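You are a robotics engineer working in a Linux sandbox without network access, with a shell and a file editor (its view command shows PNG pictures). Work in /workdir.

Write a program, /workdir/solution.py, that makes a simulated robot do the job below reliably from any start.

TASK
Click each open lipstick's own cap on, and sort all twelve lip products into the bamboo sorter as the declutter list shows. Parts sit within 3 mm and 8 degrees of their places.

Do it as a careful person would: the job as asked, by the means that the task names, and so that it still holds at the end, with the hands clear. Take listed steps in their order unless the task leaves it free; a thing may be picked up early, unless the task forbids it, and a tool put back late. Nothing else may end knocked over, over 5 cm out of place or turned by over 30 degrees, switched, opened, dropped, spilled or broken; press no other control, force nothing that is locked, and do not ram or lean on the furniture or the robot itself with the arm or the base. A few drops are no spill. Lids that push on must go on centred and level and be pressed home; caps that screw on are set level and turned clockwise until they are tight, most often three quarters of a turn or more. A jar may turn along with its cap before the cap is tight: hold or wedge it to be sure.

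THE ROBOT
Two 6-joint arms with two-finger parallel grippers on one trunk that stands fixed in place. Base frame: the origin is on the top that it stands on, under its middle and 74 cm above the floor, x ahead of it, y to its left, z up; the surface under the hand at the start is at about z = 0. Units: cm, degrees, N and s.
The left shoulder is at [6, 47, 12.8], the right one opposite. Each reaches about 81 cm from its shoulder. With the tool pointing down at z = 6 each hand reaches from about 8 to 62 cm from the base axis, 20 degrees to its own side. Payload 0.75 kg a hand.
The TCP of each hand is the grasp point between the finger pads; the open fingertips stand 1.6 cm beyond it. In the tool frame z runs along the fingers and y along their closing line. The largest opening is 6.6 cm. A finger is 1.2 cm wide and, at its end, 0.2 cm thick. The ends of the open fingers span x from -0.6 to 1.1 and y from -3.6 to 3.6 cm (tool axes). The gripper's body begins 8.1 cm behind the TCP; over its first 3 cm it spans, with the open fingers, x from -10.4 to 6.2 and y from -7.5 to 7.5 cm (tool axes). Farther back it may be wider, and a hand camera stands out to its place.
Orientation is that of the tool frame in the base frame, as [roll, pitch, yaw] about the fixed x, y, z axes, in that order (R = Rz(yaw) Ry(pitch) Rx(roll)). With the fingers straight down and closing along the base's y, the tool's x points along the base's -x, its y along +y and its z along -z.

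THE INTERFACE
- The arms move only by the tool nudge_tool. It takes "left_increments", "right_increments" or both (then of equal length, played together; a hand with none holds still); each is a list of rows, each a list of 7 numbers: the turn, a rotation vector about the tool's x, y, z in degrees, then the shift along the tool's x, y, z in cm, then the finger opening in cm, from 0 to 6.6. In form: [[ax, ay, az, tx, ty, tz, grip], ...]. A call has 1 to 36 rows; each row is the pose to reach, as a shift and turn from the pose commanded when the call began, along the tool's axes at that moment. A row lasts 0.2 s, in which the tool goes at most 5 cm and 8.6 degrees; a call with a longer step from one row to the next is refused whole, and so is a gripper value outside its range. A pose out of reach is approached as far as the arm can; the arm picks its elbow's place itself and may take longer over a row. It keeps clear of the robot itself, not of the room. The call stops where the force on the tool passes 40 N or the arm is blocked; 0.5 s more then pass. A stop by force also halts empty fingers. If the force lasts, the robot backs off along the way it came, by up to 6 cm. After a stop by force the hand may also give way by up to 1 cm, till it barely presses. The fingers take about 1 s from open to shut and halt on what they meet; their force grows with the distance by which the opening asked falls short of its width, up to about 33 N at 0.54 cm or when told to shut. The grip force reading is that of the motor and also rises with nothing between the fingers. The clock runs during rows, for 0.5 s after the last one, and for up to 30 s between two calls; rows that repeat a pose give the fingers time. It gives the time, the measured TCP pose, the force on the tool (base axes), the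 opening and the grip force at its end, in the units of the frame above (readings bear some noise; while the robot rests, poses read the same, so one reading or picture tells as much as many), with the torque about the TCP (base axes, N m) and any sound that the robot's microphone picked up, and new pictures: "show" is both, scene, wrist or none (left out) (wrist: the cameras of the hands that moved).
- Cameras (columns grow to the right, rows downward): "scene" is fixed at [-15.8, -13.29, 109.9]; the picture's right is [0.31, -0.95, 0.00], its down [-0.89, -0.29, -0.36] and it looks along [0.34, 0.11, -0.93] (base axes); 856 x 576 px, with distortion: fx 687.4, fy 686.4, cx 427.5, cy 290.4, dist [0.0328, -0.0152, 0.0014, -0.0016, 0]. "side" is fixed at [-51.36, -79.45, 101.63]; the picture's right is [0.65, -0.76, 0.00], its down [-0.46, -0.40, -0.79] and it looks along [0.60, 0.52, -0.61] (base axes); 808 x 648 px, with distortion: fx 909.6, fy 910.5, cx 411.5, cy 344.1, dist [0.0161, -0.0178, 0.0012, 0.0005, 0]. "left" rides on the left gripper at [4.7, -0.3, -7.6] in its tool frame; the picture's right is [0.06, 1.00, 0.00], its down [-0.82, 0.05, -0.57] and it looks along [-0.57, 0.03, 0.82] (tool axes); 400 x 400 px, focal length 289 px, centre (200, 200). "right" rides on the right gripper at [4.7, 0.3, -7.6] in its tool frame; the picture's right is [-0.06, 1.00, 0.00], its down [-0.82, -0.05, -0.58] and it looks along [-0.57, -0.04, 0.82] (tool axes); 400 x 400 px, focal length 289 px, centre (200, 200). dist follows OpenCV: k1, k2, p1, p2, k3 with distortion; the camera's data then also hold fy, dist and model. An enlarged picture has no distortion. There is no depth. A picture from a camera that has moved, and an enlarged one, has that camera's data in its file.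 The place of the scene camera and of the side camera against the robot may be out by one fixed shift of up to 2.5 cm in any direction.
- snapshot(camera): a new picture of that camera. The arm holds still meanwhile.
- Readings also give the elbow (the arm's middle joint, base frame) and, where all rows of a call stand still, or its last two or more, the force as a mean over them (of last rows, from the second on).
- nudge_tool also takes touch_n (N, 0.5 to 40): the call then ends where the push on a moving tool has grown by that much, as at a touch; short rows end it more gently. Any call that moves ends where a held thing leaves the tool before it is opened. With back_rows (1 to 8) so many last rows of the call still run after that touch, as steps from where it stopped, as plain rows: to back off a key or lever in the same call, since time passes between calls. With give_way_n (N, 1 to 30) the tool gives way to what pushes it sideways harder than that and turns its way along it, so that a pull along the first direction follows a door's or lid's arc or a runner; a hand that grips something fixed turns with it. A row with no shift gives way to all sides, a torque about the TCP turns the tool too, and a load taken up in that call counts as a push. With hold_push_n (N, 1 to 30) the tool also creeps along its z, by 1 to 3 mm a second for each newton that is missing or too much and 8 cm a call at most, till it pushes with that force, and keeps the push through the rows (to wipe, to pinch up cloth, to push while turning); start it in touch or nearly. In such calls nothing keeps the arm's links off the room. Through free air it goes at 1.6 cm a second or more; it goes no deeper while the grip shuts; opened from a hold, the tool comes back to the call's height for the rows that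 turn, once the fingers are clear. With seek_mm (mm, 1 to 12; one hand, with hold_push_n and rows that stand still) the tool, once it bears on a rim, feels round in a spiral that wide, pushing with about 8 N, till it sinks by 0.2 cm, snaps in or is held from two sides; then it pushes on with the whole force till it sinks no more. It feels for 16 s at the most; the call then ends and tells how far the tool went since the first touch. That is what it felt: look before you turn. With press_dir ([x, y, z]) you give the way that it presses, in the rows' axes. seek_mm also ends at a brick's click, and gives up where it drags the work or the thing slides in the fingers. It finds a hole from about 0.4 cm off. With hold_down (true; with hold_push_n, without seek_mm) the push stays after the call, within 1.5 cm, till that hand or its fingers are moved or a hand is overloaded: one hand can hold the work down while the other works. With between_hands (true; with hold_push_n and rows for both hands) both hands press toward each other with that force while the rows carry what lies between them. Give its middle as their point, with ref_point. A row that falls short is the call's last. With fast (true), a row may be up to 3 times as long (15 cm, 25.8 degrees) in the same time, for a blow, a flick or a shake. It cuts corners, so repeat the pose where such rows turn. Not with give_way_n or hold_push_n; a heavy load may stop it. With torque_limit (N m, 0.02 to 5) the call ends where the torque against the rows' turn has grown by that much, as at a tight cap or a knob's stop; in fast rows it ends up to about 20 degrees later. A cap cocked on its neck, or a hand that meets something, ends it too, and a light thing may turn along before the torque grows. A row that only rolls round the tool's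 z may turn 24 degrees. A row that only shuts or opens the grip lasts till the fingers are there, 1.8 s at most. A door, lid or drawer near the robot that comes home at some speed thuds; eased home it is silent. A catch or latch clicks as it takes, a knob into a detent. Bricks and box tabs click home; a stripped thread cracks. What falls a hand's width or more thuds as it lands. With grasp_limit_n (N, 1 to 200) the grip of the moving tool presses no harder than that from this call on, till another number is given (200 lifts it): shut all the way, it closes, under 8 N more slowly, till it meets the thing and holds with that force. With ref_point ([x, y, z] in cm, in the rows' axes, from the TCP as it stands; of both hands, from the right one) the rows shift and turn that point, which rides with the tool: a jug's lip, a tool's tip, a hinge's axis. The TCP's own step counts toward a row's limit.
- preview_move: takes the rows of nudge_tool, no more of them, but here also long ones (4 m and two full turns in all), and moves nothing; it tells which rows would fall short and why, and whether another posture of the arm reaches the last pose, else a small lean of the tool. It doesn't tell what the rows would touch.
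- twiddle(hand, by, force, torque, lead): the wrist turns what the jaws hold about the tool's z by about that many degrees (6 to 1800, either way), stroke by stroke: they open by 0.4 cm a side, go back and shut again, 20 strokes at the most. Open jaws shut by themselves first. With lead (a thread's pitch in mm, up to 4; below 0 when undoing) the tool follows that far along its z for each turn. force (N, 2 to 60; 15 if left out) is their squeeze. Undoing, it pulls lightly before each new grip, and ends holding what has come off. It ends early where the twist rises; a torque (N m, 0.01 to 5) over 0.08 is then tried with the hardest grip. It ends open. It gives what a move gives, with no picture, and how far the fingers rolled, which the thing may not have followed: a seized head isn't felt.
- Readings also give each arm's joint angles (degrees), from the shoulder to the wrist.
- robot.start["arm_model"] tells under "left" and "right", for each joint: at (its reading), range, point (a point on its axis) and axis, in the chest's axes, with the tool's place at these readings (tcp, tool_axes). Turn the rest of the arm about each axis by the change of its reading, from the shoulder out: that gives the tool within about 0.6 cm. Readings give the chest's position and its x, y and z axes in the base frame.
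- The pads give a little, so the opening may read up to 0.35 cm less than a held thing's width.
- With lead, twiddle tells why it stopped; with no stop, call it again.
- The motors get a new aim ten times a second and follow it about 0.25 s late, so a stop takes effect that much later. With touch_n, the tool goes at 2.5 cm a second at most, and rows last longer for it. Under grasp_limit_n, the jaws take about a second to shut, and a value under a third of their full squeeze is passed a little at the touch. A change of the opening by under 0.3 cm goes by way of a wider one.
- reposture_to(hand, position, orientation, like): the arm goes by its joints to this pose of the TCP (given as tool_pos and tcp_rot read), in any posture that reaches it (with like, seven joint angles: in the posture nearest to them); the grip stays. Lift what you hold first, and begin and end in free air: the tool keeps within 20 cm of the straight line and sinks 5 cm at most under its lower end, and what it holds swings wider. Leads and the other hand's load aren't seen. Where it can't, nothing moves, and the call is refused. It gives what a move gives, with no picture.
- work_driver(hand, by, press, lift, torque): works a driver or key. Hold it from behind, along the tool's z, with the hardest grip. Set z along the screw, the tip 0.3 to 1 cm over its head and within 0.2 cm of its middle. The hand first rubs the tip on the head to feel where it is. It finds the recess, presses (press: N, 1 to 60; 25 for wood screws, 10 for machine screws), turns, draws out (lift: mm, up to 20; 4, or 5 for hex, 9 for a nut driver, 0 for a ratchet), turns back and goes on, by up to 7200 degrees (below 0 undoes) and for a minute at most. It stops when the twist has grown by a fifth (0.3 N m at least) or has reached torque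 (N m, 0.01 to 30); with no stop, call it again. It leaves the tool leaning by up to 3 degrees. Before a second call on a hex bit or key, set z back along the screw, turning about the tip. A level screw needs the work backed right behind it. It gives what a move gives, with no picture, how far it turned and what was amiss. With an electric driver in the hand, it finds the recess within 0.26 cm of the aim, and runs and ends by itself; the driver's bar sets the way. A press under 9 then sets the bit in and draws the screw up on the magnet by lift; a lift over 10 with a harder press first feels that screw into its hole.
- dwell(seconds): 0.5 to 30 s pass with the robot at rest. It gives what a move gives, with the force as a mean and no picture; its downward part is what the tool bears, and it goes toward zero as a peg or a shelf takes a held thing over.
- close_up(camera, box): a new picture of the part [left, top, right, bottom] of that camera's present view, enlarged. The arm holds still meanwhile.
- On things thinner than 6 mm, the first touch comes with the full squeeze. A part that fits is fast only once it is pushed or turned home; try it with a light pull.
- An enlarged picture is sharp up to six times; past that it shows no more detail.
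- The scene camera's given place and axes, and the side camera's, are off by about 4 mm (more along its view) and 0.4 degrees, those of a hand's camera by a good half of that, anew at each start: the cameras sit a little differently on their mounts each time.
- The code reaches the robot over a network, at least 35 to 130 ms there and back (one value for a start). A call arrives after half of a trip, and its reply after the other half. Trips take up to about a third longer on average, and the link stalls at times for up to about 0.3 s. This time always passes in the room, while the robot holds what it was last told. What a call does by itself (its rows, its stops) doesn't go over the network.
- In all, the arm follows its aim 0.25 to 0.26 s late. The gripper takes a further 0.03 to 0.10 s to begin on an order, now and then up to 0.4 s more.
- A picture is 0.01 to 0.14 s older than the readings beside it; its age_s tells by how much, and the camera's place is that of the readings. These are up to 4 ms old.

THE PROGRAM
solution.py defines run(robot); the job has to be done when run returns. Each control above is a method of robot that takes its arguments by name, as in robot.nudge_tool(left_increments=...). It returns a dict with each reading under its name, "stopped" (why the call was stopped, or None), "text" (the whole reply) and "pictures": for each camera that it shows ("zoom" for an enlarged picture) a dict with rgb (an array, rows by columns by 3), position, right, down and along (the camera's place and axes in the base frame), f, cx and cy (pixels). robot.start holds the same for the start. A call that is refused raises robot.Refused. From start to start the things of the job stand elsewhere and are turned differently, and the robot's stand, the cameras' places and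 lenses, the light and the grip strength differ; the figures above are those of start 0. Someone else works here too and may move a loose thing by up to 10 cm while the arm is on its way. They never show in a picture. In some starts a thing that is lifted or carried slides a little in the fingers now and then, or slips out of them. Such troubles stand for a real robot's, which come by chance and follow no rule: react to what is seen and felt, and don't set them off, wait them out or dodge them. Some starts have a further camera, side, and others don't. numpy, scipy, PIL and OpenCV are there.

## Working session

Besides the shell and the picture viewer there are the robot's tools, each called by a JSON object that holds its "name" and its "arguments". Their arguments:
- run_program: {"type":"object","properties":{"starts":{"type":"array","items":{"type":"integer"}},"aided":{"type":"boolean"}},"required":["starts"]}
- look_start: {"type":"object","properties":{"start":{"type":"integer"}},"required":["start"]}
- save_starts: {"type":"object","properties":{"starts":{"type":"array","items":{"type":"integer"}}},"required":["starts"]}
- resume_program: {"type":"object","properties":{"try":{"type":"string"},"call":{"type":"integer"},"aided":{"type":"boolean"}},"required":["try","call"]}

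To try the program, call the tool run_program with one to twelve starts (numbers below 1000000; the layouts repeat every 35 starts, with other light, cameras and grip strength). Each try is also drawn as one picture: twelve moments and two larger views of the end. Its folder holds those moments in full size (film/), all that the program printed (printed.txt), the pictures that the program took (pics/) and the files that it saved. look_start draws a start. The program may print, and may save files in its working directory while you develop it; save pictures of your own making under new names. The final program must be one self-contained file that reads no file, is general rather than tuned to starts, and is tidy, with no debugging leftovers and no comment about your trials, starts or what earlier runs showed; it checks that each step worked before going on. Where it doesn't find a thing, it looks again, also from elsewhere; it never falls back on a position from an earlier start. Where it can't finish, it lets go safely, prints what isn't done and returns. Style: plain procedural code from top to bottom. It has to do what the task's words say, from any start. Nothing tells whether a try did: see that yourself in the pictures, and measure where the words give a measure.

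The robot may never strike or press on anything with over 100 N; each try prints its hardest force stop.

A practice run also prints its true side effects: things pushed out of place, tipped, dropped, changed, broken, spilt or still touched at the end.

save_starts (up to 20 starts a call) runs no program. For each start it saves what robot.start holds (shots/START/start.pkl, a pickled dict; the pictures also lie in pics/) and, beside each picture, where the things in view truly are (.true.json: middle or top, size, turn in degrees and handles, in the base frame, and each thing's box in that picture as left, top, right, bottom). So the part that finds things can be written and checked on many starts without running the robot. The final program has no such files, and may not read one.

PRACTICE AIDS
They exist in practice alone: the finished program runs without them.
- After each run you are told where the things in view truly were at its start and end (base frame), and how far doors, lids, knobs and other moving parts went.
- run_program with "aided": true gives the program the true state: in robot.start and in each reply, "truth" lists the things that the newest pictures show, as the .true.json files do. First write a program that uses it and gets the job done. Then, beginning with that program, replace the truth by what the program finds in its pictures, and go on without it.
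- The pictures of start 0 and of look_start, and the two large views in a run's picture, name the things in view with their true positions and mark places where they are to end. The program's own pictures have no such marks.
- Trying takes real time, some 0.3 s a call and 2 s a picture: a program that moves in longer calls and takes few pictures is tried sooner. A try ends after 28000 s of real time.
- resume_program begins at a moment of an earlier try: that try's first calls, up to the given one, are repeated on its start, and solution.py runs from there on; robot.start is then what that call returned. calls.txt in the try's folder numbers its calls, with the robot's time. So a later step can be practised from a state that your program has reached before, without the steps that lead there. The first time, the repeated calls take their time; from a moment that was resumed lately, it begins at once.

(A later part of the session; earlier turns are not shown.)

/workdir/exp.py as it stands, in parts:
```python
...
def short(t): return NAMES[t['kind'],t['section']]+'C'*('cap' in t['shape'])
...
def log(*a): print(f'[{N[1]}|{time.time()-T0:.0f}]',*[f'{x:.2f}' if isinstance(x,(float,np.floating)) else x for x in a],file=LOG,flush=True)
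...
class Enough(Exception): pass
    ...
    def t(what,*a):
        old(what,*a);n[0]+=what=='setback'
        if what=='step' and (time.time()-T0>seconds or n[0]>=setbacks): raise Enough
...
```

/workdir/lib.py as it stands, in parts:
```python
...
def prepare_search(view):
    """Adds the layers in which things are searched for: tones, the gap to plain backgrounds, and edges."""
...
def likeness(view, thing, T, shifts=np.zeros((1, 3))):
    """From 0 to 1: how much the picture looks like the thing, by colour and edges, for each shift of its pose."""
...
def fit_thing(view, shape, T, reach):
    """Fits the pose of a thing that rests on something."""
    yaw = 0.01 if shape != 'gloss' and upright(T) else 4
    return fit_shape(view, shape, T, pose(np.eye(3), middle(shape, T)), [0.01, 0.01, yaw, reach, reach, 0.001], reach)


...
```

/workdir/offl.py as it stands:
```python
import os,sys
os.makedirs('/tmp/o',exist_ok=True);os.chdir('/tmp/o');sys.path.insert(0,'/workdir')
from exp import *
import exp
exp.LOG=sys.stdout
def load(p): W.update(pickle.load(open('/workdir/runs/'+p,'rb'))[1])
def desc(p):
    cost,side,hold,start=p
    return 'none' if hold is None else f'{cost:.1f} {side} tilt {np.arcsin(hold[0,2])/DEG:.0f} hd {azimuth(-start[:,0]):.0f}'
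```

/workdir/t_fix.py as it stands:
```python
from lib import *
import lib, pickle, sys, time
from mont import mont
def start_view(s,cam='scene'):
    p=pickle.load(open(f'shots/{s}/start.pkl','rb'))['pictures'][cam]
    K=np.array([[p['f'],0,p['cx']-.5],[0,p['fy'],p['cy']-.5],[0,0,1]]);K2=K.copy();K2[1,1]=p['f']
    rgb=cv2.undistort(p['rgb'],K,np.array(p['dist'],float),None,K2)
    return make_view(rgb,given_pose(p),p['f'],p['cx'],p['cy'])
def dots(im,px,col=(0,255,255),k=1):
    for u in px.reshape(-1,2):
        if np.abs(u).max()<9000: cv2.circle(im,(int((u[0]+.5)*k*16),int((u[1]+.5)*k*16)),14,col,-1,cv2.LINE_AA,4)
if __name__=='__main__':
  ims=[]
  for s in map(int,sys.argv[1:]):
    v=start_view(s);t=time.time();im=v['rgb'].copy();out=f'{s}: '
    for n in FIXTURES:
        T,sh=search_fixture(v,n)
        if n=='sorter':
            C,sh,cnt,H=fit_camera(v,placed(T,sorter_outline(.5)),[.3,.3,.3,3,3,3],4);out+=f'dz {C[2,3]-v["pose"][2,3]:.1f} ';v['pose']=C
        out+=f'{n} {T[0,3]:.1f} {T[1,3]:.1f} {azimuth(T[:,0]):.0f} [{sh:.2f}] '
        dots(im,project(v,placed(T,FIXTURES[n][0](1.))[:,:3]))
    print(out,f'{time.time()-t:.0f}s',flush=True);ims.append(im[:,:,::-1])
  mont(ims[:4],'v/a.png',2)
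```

View /workdir/v/a.png

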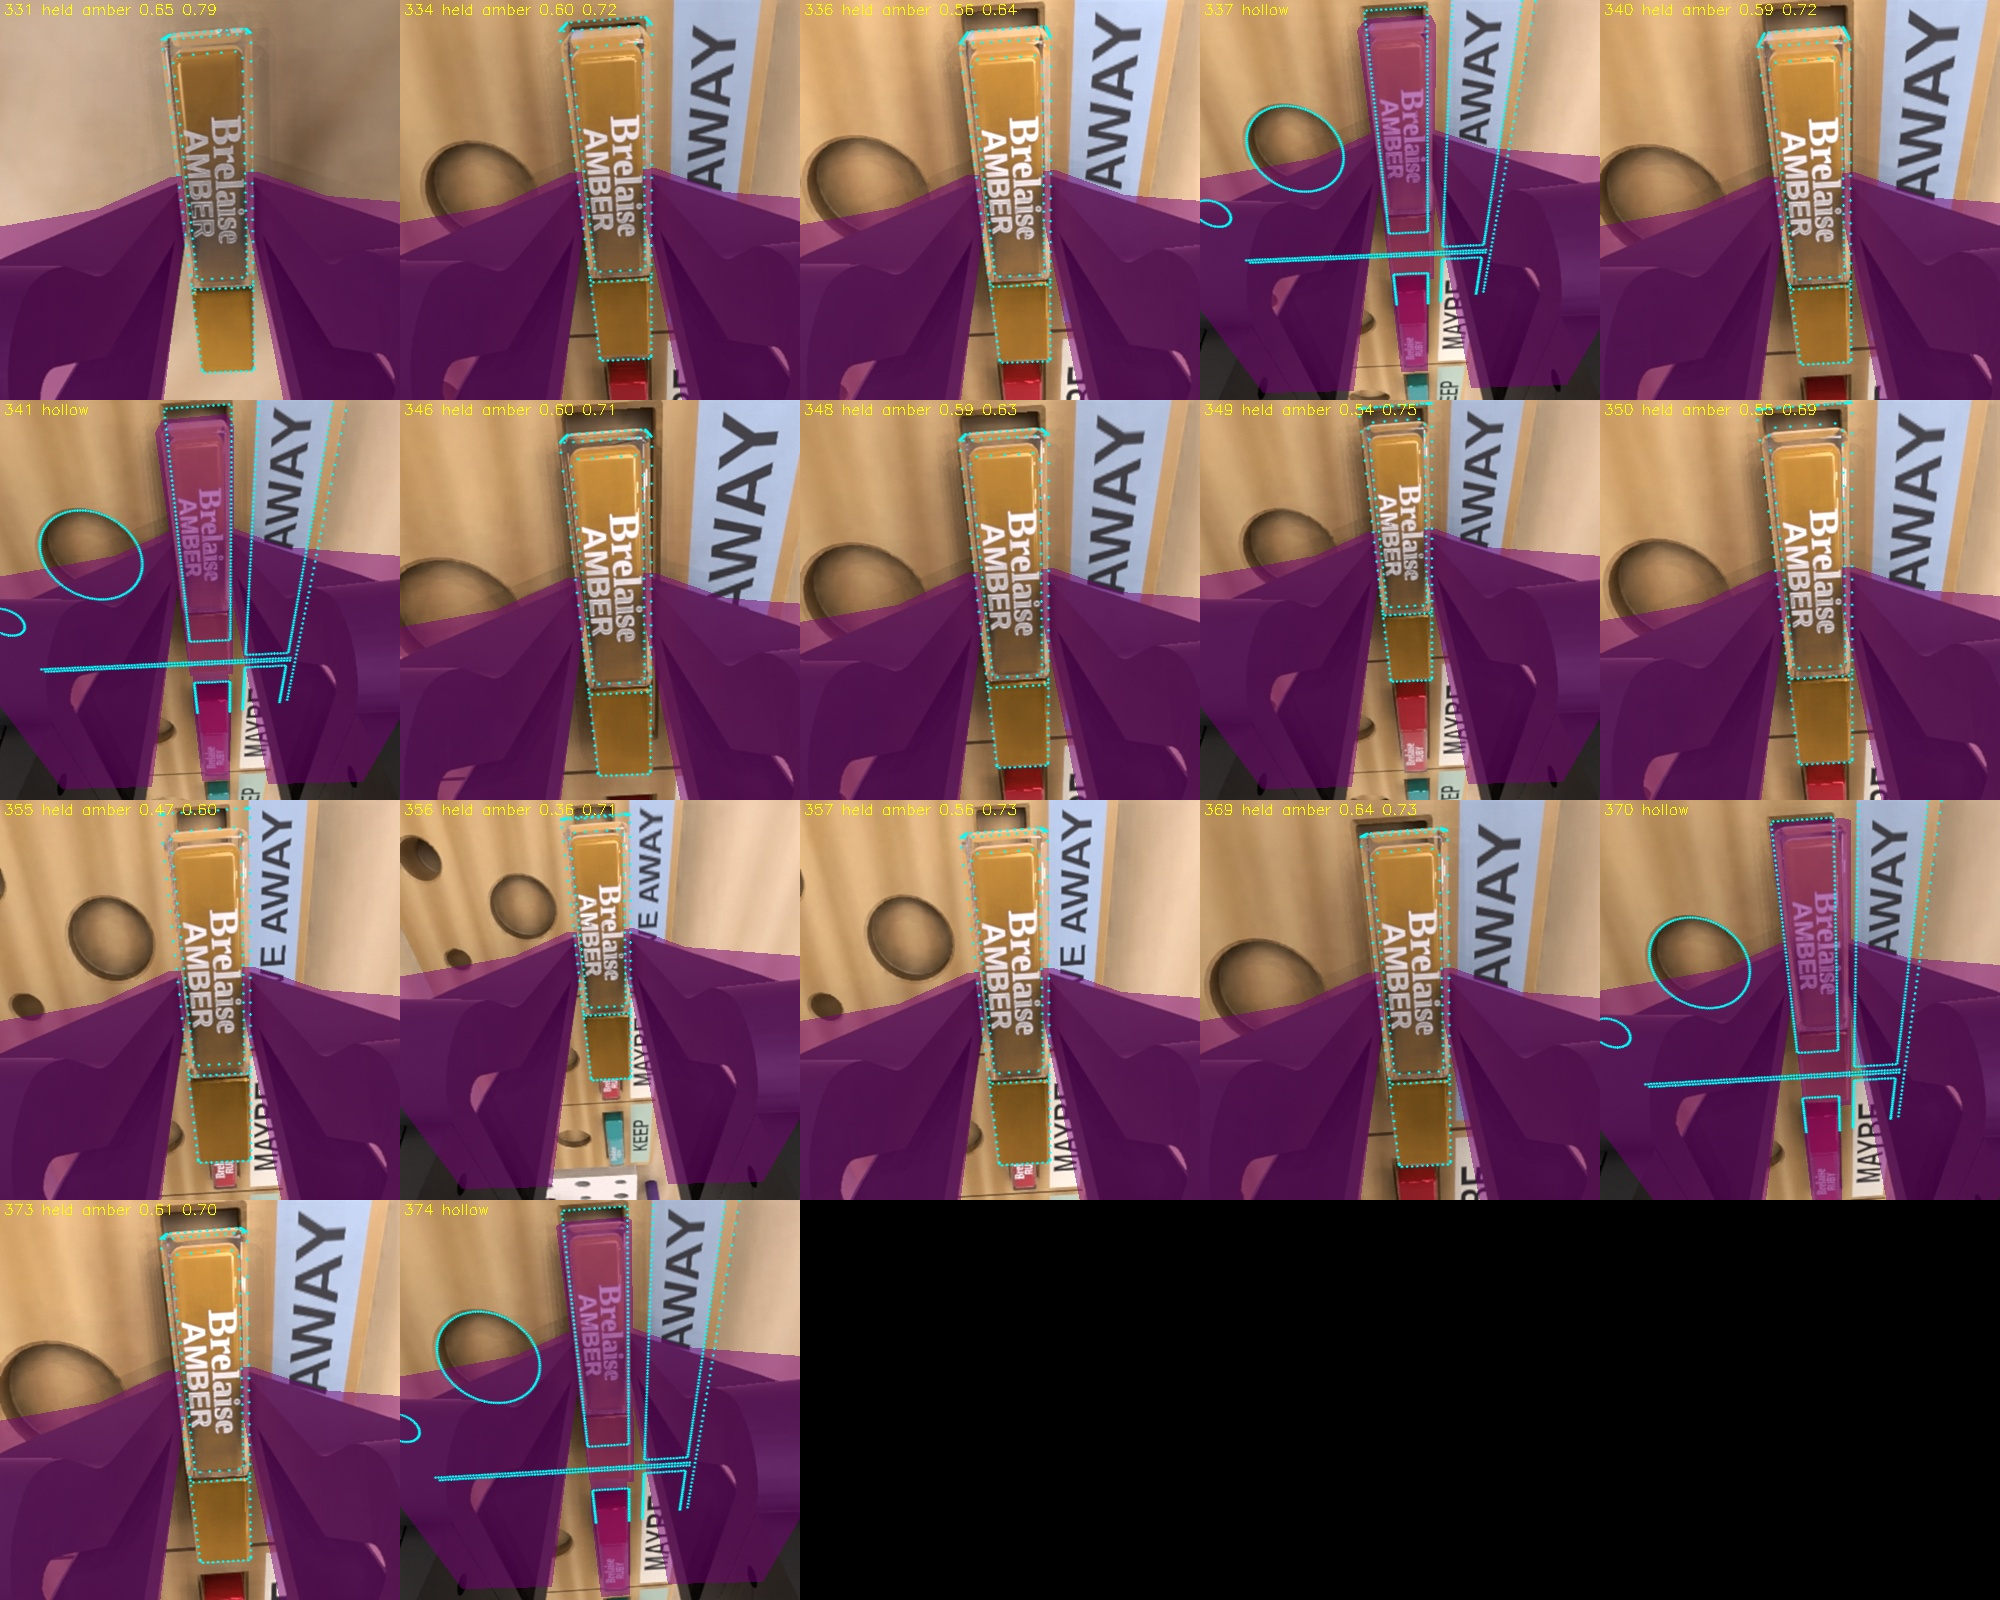

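```bash
cd /workdir; grep -n "sand\|setback" runs/027_start6/log.txt | grep -v "checked\|fixture" | cut -c1-140 | grep -v "found left\|found right" | head -60; grep -m1 found runs/027_start6/log.txt
```

```text
1:[13|118] found scene wine:61 wineC:97 toffee:69 toffeeC:84 lemon:93 aqua:76 sand:0NONE sandC:56 magenta:71 magentaC:97 blueberry:91 ruby:7
120:[181|679] setback the GIVE AWAY wide lipstick's cap is not where it was
126:[194|723] found scene wine:92 toffee:66 lemon:93 aqua:77 sand:38 sandC:56 magenta:78 blueberry:91 ruby:76 tangerine:89 grape:70 grapeC:8
128:[196|742] == plan sandC 0.00 left tilt 0.00 heading -17.18 [42.41 36.12  5.  ] -> [48.69 40.14  4.58]
129:[198|748] locate sandC 0.43 0.64 [42.22 36.21  0.7 ] moved [ 0.14 -0.01  0.  ]
130:[200|751] locate sandC 0.40 0.47 [42.24 36.21  0.7 ] moved [0.02 0.   0.  ]
133:[205|763] held sandC 0.35 0.86 change [ 0.12  1.09  0.    0.17  0.   -0.15]
134:[207|770] held sandC 0.30 0.78 change [ 0.23 -0.35 -0.    0.02  0.01 -0.01]
136:[208|772] locate sand 0.38 0.50 [48.76 40.33  0.  ] moved [0.07 0.19 0.  ]
137:[211|779] held sandC 0.29 0.84 change [ 0.04 -0.01 -0.    0.    0.   -0.  ]
139:[212|781] locate sand 0.40 0.48 [48.76 40.31  0.  ] moved [-0.   -0.03  0.  ]
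154:[228|805] held sandC 0.32 0.82 change [-0.34  1.95 -0.01 -0.02 -0.02 -0.13]
155:[230|809] held sandC 0.32 0.83 change [-0.07  0.16  0.01 -0.01 -0.    0.03]
157:[231|810] locate sand 0.37 0.45 [47.93 40.44  0.  ] moved [-0.83  0.13  0.  ]
158:[235|820] held sandC 0.29 0.87 change [ 0.03  0.11  0.01  0.01  0.   -0.02]
160:[236|821] locate sand 0.37 0.48 [48.33 40.38  0.  ] moved [ 0.4  -0.06 -0.  ]
161:[238|825] held sandC 0.29 0.83 change [-0.   -0.11  0.    0.01 -0.   -0.03]
177:[254|845] held sandC 0.29 0.77 change [-0.01  1.48  0.   -0.01 -0.   -0.  ]
178:[256|849] held sandC 0.31 0.76 change [-0.06  0.18  0.   -0.02 -0.    0.06]
180:[257|851] locate sand 0.45 0.55 [48.74 40.33  0.  ] moved [ 0.41 -0.05  0.  ]
181:[260|857] held sandC 0.29 0.80 change [-0.04  0.18  0.   -0.01 -0.    0.04]
183:[261|858] locate sand 0.42 0.50 [48.77 40.28  0.  ] moved [ 0.02 -0.04  0.  ]
198:[277|886] held sandC 0.31 0.86 change [ 0.78  2.07 -0.05 -0.05  0.02  0.25]
199:[279|891] held sandC 0.31 0.82 change [-0.03 -0.02 -0.    0.   -0.   -0.02]
201:[280|892] locate sand 0.32 0.46 [48.78 40.31  0.  ] moved [ 0.01  0.02 -0.  ]
202:[283|900] held sandC 0.31 0.80 change [ 0.04  0.11 -0.01 -0.02  0.    0.04]
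204:[284|902] locate sand 0.38 0.46 [48.76 40.3   0.  ] moved [-0.02 -0.    0.  ]
216:[297|925] held sandC 0.31 0.85 change [-0.03  0.06 -0.   -0.01 -0.    0.02]
217:[297|925] setback the MAYBE slim lipstick's cap does not click on
218:[300|930] held sandC 0.32 0.85 change [-0.16  0.14  0.01 -0.01 -0.01  0.01]
224:[311|957] == plan sandC 0.00 left -> [48.76 40.3   4.58]
225:[313|968] held sandC 0.30 0.83 change [ 0.02 -0.18 -0.    0.02  0.   -0.04]
227:[314|970] locate sand 0.33 0.46 [48.76 40.31  0.  ] moved [-0.01  0.    0.  ]
228:[317|977] held sandC 0.31 0.83 change [-0.07 -0.04  0.01  0.   -0.   -0.  ]
230:[318|978] locate sand 0.41 0.46 [48.77 40.32  0.  ] moved [0.02 0.01 0.  ]
243:[332|1002] held sandC 0.32 0.85 change [-0.   -0.06  0.    0.01  0.   -0.04]
244:[334|1007] held sandC 0.31 0.81 change [ 0.05 -0.02 -0.    0.    0.   -0.01]
246:[335|1008] locate sand 0.33 0.46 [48.75 40.28  0.  ] moved [-0.02 -0.03 -0.  ]
247:[338|1016] held sandC 0.30 0.82 change [-0.1   0.14  0.01 -0.02 -0.    0.05]
249:[339|1017] locate sand 0.39 0.48 [48.76 40.32  0.  ] moved [0.01 0.04 0.  ]
261:[352|1040] held sandC 0.30 0.86 change [ 0.38  0.24 -0.06 -0.04  0.02  0.1 ]
262:[354|1045] held sandC 0.30 0.85 change [-0.14 -0.29  0.02  0.03 -0.01 -0.09]
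264:[355|1047] locate sand 0.35 0.42 [47.8  40.38  0.  ] moved [-0.96  0.06  0.  ]
265:[358|1055] held sandC 0.30 0.84 change [-0.1   0.37  0.   -0.04 -0.01  0.08]
267:[359|1056] locate sand 0.29 0.29 [47.6  40.39  0.  ] moved [-0.2  0.  -0. ]
268:[359|1056] setback the MAYBE slim lipstick is not where it was
269:[362|1062] held sandC 0.31 0.86 change [-0.14  0.16  0.02 -0.   -0.01 -0.01]
275:[373|1098] found scene wine:96 toffee:66 lemon:93 aqua:78 sand:37NONE sandC:56held magenta:78 blueberry:91 ruby:76 tangerine:90 grape:70
277:[375|1122] == plan sandC 0.02 left -> [39.38 44.11  4.58]
278:[377|1132] held sandC 0.37 0.86 change [-0.17 -0.35  0.03  0.04 -0.   -0.06]
280:[378|1133] locate sand 0.23 0.30 [38.24 45.29  0.  ] moved [-1.14  1.18  0.  ]
281:[378|1133] setback the MAYBE slim lipstick is not where it was
282:[381|1138] held sandC 0.36 0.85 change [-0.13 -0.05  0.01  0.01 -0.01 -0.01]
288:[392|1177] found scene wine:96 toffee:66 lemon:93 aqua:77 sand:38NONE sandC:56held magenta:78 blueberry:91 ruby:76 tangerine:90 grape:70
291:[396|1216] == plan sandC 0.00 left -> [21.5  7.   0. ]
292:[398|1230] held sandC 0.37 0.84 change [-0.08  1.05  0.02 -0.16  0.03  0.31]
294:[400|1235] held sandC 0.37 0.81 change [-0.24  0.61  0.03 -0.04 -0.01  0.09]
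298:[403|1239] held sandC 0.40 0.75 change [-0.03  0.08  0.04  0.14 -0.03 -0.49]
300:[406|1244] locate sandC 0.50 0.70 [21.35  6.95  0.  ] moved [ 0.03 -0.18  0.  ]
301:[406|1244] == plan sandC 0.30 left tilt 12.00 heading -72.00 [21.39  6.82  4.46] -> [27.83 22.7   4.58]
[13|118] found scene wine:61 wineC:97 toffee:69 toffeeC:84 lemon:93 aqua:76 sand:0NONE sandC:56 magenta:71 magentaC:97 blueberry:91 ruby:76 tangerine:66 tangerineC:86 grape:70 grapeC:86 lime:94 amber:69
```

```bash
cd /workdir; cat t_find.py; cat t_plan.py; ls runs/*/d/survey*.pkl | wc -l; ls runs/012*/; df -h /workdir | tail -1; du -sh runs shots
```

```text
from t_fix import *
np.set_printoptions(linewidth=200,suppress=True,precision=2)
A=pickle.load(open('allt.pkl','rb'));F=pickle.load(open('fix.pkl','rb'))
NAMES={('slim',0):'slim wine lipstick',('slim',1):'slim sand lipstick',('slim',2):'slim tangerine lipstick',('wide',0):'toffee lipstick',('wide',1):'magenta lipstick',('wide',2):'grape lipstick',('pot',0):'lemon balm pot',('pot',1):'blueberry balm pot',('pot',2):'lime balm pot',('gloss',0):'square aqua gloss',('gloss',1):'square ruby gloss',('gloss',2):'square amber gloss'}
def tname(t): return NAMES[t['kind'],t['section']]+(' cap' if 'cap' in t['shape'] else '')
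def short(t): return tname(t).replace('slim ','').replace(' lipstick','').replace('square ','').replace(' balm pot','').replace(' gloss','').replace(' cap','C')
def load_start(s):
    v=start_view(s);v['pose']=F[s]['pose'];W.update({k:F[s][k] for k in FIXTURES});W['things']=[];read_list(v);W['table_colour']=table_colour(v);return v
if __name__=='__main__':
  for s in map(int,sys.argv[1:]):
    v=load_start(s);t0=time.time();out=[]
    for t in W['things']:
        f=sightings_of(v,t,False);tr=A[s].get(tname(t))
        out.append(short(t)+':'+','.join(f'{sc:.2f}'+('' if tr is None else '*' if norm(middle(t['shape'],T)-tr['centre'])<.8 else '') for sc,T in f[:2])+('?' if tr is None else ''))
    print(s,f'{time.time()-t0:.0f}s',' '.join(out),flush=True)
import os,sys
from offl import *
L={**pickle.load(open('/workdir/lay0.pkl','rb')),**pickle.load(open('/workdir/lay1.pkl','rb'))}
def layout(s):
    W.clear();W.update(pickle.loads(pickle.dumps(L[s])))
    W.update(table=W['sorter'],held=dict.fromkeys(SIDES),calibration={x:np.zeros(21) for x in SIDES},width={x:3 for x in SIDES})
    for t in W['things']: t.update(tried=[],setbacks=0,fumbles=0,cleared=False)
    if s==33: by('grape')['pose']=flat(22.3,23.4,-87)@pose(ry(90*DEG),[-3.4,0,.985])
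    for t in W['things']:
        if t['pose'] is None: t['pose']=flat(*free_spots(t,np.array([30,42.]),1)[0])
OUT=[]
def ftake(side,thing,hold,start):
    thing.update(in_hand=inv(hold),pose=None);W['held'][side]=thing
def fset(side,goal):
    t=W['held'][side];W['held'][side]=None;t['pose']=goal
def fclick(side,l):
    c=W['held'][side];W['held'][side]=None;l['shape']=l['kind'];W['things']=[t for t in W['things'] if t is not c]
def ftrace(w,*a):
    if w=='plan':
        t,cost,side,hold,start,place=a;tilt=round(np.arctan2(hold[0,2],-hold[2,2])/DEG)
        OUT.append(f"{short(t)[:3]+'C'*('cap' in t['shape'])}:{side[0]}{tilt}"+(f'({cost:.0f})' if cost>3 else ''))
lib.park=lambda s:0;lib.take=ftake;lib.set_down=fset;lib.click_on=fclick;lib.trace=ftrace
def why(side,T,t):
    p=carry(T,hand_points(approach_opening(t['shape'])))
    return f"st {strain(side,T):.1f}/{strain(side,shifted(T,3*UP)):.1f} q {(joints_for(side,T)/DEG).round()} th {room_to_things(p,(t,)):.1f} gr {room_to_ground(p):.1f} fu {room_to_furniture(side,T,hand_points(approach_opening(t['shape']))):.1f} cr {crowding(side,T,approach_opening(t['shape']),(t,)):.1f}"
def simulate():
    for i in range(40):
        step=choose_step()
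        if step[0] is None: break
        do_step(*step)
if __name__=='__main__':
  for s in map(int,sys.argv[1:]):
    layout(s);OUT.clear();t0=time.time();simulate()
    print(s,f'{time.time()-t0:.0f}s',len(OUT),' '.join(o for o in OUT if o[-2:] not in('l0','r0') and o[-3:] not in ('l12','r12','l22','r22')),'LEFT',[short(t) for t in W['things'] if not is_sorted(t)],flush=True)
20
runs/012_start11/:
calls.txt
film.png
log.txt
mosaic.pkl
printed.txt
solution.py

runs/012_start15/:
calls.txt
film.png
log.txt
mosaic.pkl
printed.txt
solution.py

runs/012_start24/:
calls.txt
film.png
log.txt
mosaic.pkl
printed.txt
solution.py

runs/012_start27/:
calls.txt
film.png
log.txt
mosaic.pkl
printed.txt
solution.py

runs/012_start33/:
calls.txt
film.png
log.txt
mosaic.pkl
printed.txt
solution.py

runs/012_start34/:
calls.txt
film.png
log.txt
mosaic.pkl
printed.txt
solution.py

runs/012_start4/:
calls.txt
film.png
log.txt
mosaic.pkl
printed.txt
solution.py

runs/012_start7/:
calls.txt
film.png
log.txt
mosaic.pkl
printed.txt
solution.py
/dev/vda        252G  3.0G   79G   4% /
1.3G	runs
192M	shots
```

```bash
cd /workdir; export OMP_NUM_THREADS=1 OPENBLAS_NUM_THREADS=1; cat > t_id.py <<'E'
from offl import *
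import glob
def loadview(f):
    v=pickle.load(open(f,'rb'));v['log']=np.log(v['rgb'].astype(np.float32)+6);return v
def other(shape): return shape.replace('open ','')+' cap' if 'open' in shape else 'open '+shape[:4]
if __name__=='__main__':
  for run in sys.argv[1:]:
    load(run+'/'+sorted(os.path.basename(f) for f in glob.glob(f'/workdir/runs/{run}/s??.pkl'))[0])
    lines=[l for l in open(f'/workdir/runs/{run}/log.txt') if ' locate ' in l]
    for l in lines:
        n=int(l[1:].split('|')[0]);v=loadview(f'/workdir/runs/{run}/d/{n:04d}.pkl');t=v['thing']
        if t['shape']==t['kind'] or n>400: continue
        prepare_search(v);T=v['T'];o=dict(t,shape=other(t['shape']))
        a=fit_thing(v,t['shape'],T,.15);b=fit_thing(v,o['shape'],T,.15)
        print(run[-1],n,short(t),f"own {likeness(v,t,a[0])[0]:.2f} {a[1]:.2f} {a[2]}  other {likeness(v,o,b[0])[0]:.2f} {b[1]:.2f} {b[2]}", '<<<' if b[1]>a[1]-.1 else '')
E
python3 t_id.py 027_start6 027_start3 2>&1 | tail -110
```

```text
6 57 wineC own 0.79 0.75 189  other 0.15 0.38 464 
6 59 wineC own 0.82 0.78 251  other 0.22 0.34 536 
6 68 wine own 0.73 0.67 307  other 0.14 0.66 120 <<<
6 73 wine own 0.29 0.75 334  other 0.18 0.61 147 
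6 89 toffeeC own 0.87 0.87 232  other 0.28 0.36 555 
6 91 toffeeC own 0.86 0.66 283  other 0.25 0.35 622 
6 100 toffee own 0.67 0.68 319  other 0.79 0.75 157 <<<
6 106 toffee own 0.53 0.70 345  other 0.79 0.70 203 <<<
6 120 magentaC own 0.89 0.87 211  other 0.18 0.34 495 
6 122 magentaC own 0.90 0.80 285  other 0.22 0.32 608 
6 131 magenta own 0.65 0.60 359  other 0.34 0.76 189 <<<
6 135 magenta own 0.67 0.54 461  other 0.34 0.54 235 <<<
6 149 tangerineC own 0.99 0.95 193  other 0.23 0.43 477 
6 151 tangerineC own 0.97 0.86 251  other 0.26 0.44 538 
6 160 tangerine own 0.43 0.65 272  other 0.16 0.55 116 <<<
6 164 tangerine own 0.08 0.71 354  other 0.17 0.53 152 
6 179 grapeC own 0.90 0.95 233  other 0.33 0.37 558 
6 181 grapeC own -0.00 0.00 283  other -0.00 0.00 624 <<<
6 198 sandC own 0.43 0.65 150  other 0.61 0.74 453 <<<
6 200 sandC own 0.40 0.44 172  other 0.60 0.65 459 <<<
6 208 sand own 0.38 0.50 355  other 0.56 0.81 183 <<<
6 212 sand own 0.40 0.49 429  other 0.57 0.76 239 <<<
6 231 sand own 0.37 0.44 450  other 0.33 0.58 189 <<<
6 236 sand own 0.37 0.48 346  other 0.45 0.55 220 <<<
6 257 sand own 0.45 0.55 312  other 0.58 0.78 176 <<<
6 261 sand own 0.42 0.50 428  other 0.58 0.73 237 <<<
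6 280 sand own 0.32 0.45 382  other 0.59 0.74 176 <<<
6 284 sand own 0.38 0.46 457  other 0.58 0.75 232 <<<
6 314 sand own 0.33 0.46 380  other 0.59 0.73 176 <<<
6 318 sand own 0.41 0.47 445  other 0.58 0.74 230 <<<
6 335 sand own 0.33 0.46 381  other 0.58 0.73 176 <<<
6 339 sand own 0.39 0.48 455  other 0.58 0.77 232 <<<
6 355 sand own 0.35 0.41 456  other 0.18 0.42 186 <<<
6 359 sand own 0.29 0.29 467  other 0.13 0.23 230 <<<
6 378 sand own 0.21 0.32 442  other 0.27 0.54 179 <<<
3 50 wineC own 0.85 0.88 221  other 0.15 0.39 537 
3 52 wineC own 0.80 0.86 251  other 0.24 0.39 537 
3 60 wine own 0.54 0.70 322  other 0.19 0.58 129 
3 65 wine own 0.29 0.75 315  other 0.30 0.55 151 
3 80 toffeeC own 0.86 0.92 245  other 0.27 0.31 588 
3 82 toffeeC own 0.88 0.88 282  other 0.24 0.33 630 
3 91 toffee own 0.56 0.77 288  other 0.74 0.66 154 
3 95 toffee own 0.56 0.79 349  other 0.74 0.73 203 <<<
3 109 sandC own 0.53 0.86 200  other 0.33 0.45 483 
3 111 sandC own 0.54 0.69 251  other 0.26 0.40 537 
3 119 sand own 0.61 0.77 309  other 0.44 0.62 127 
3 123 sand own 0.53 0.78 345  other 0.42 0.57 156 
3 138 magentaC own 0.91 0.96 198  other 0.26 0.35 474 
3 140 magentaC own 0.91 0.97 265  other 0.26 0.37 633 
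3 149 magenta own 0.17 0.80 314  other 0.13 0.77 164 <<<
3 201 magentaC own 0.82 0.90 230  other 0.17 0.30 569 
3 203 tangerineC own 0.98 0.79 191  other 0.46 0.42 431 
3 205 tangerineC own 0.98 0.76 242  other 0.56 0.45 456 
3 214 tangerine own 0.81 0.79 426  other 0.30 0.70 141 <<<
3 218 tangerine own 0.78 0.80 404  other 0.44 0.69 172 
3 233 grapeC own 0.89 0.91 199  other 0.26 0.44 474 
3 235 grapeC own 0.83 0.84 262  other 0.15 0.33 629 
3 243 grape own 0.55 0.76 346  other 0.39 0.77 163 <<<
3 248 grape own 0.01 0.75 333  other 0.01 0.77 208 <<<
3 262 magentaC own 0.78 0.83 198  other 0.12 0.35 465 
3 264 magentaC own 0.77 0.83 250  other 0.15 0.37 582 
3 280 magentaC own 0.76 0.81 219  other 0.15 0.37 511 
```

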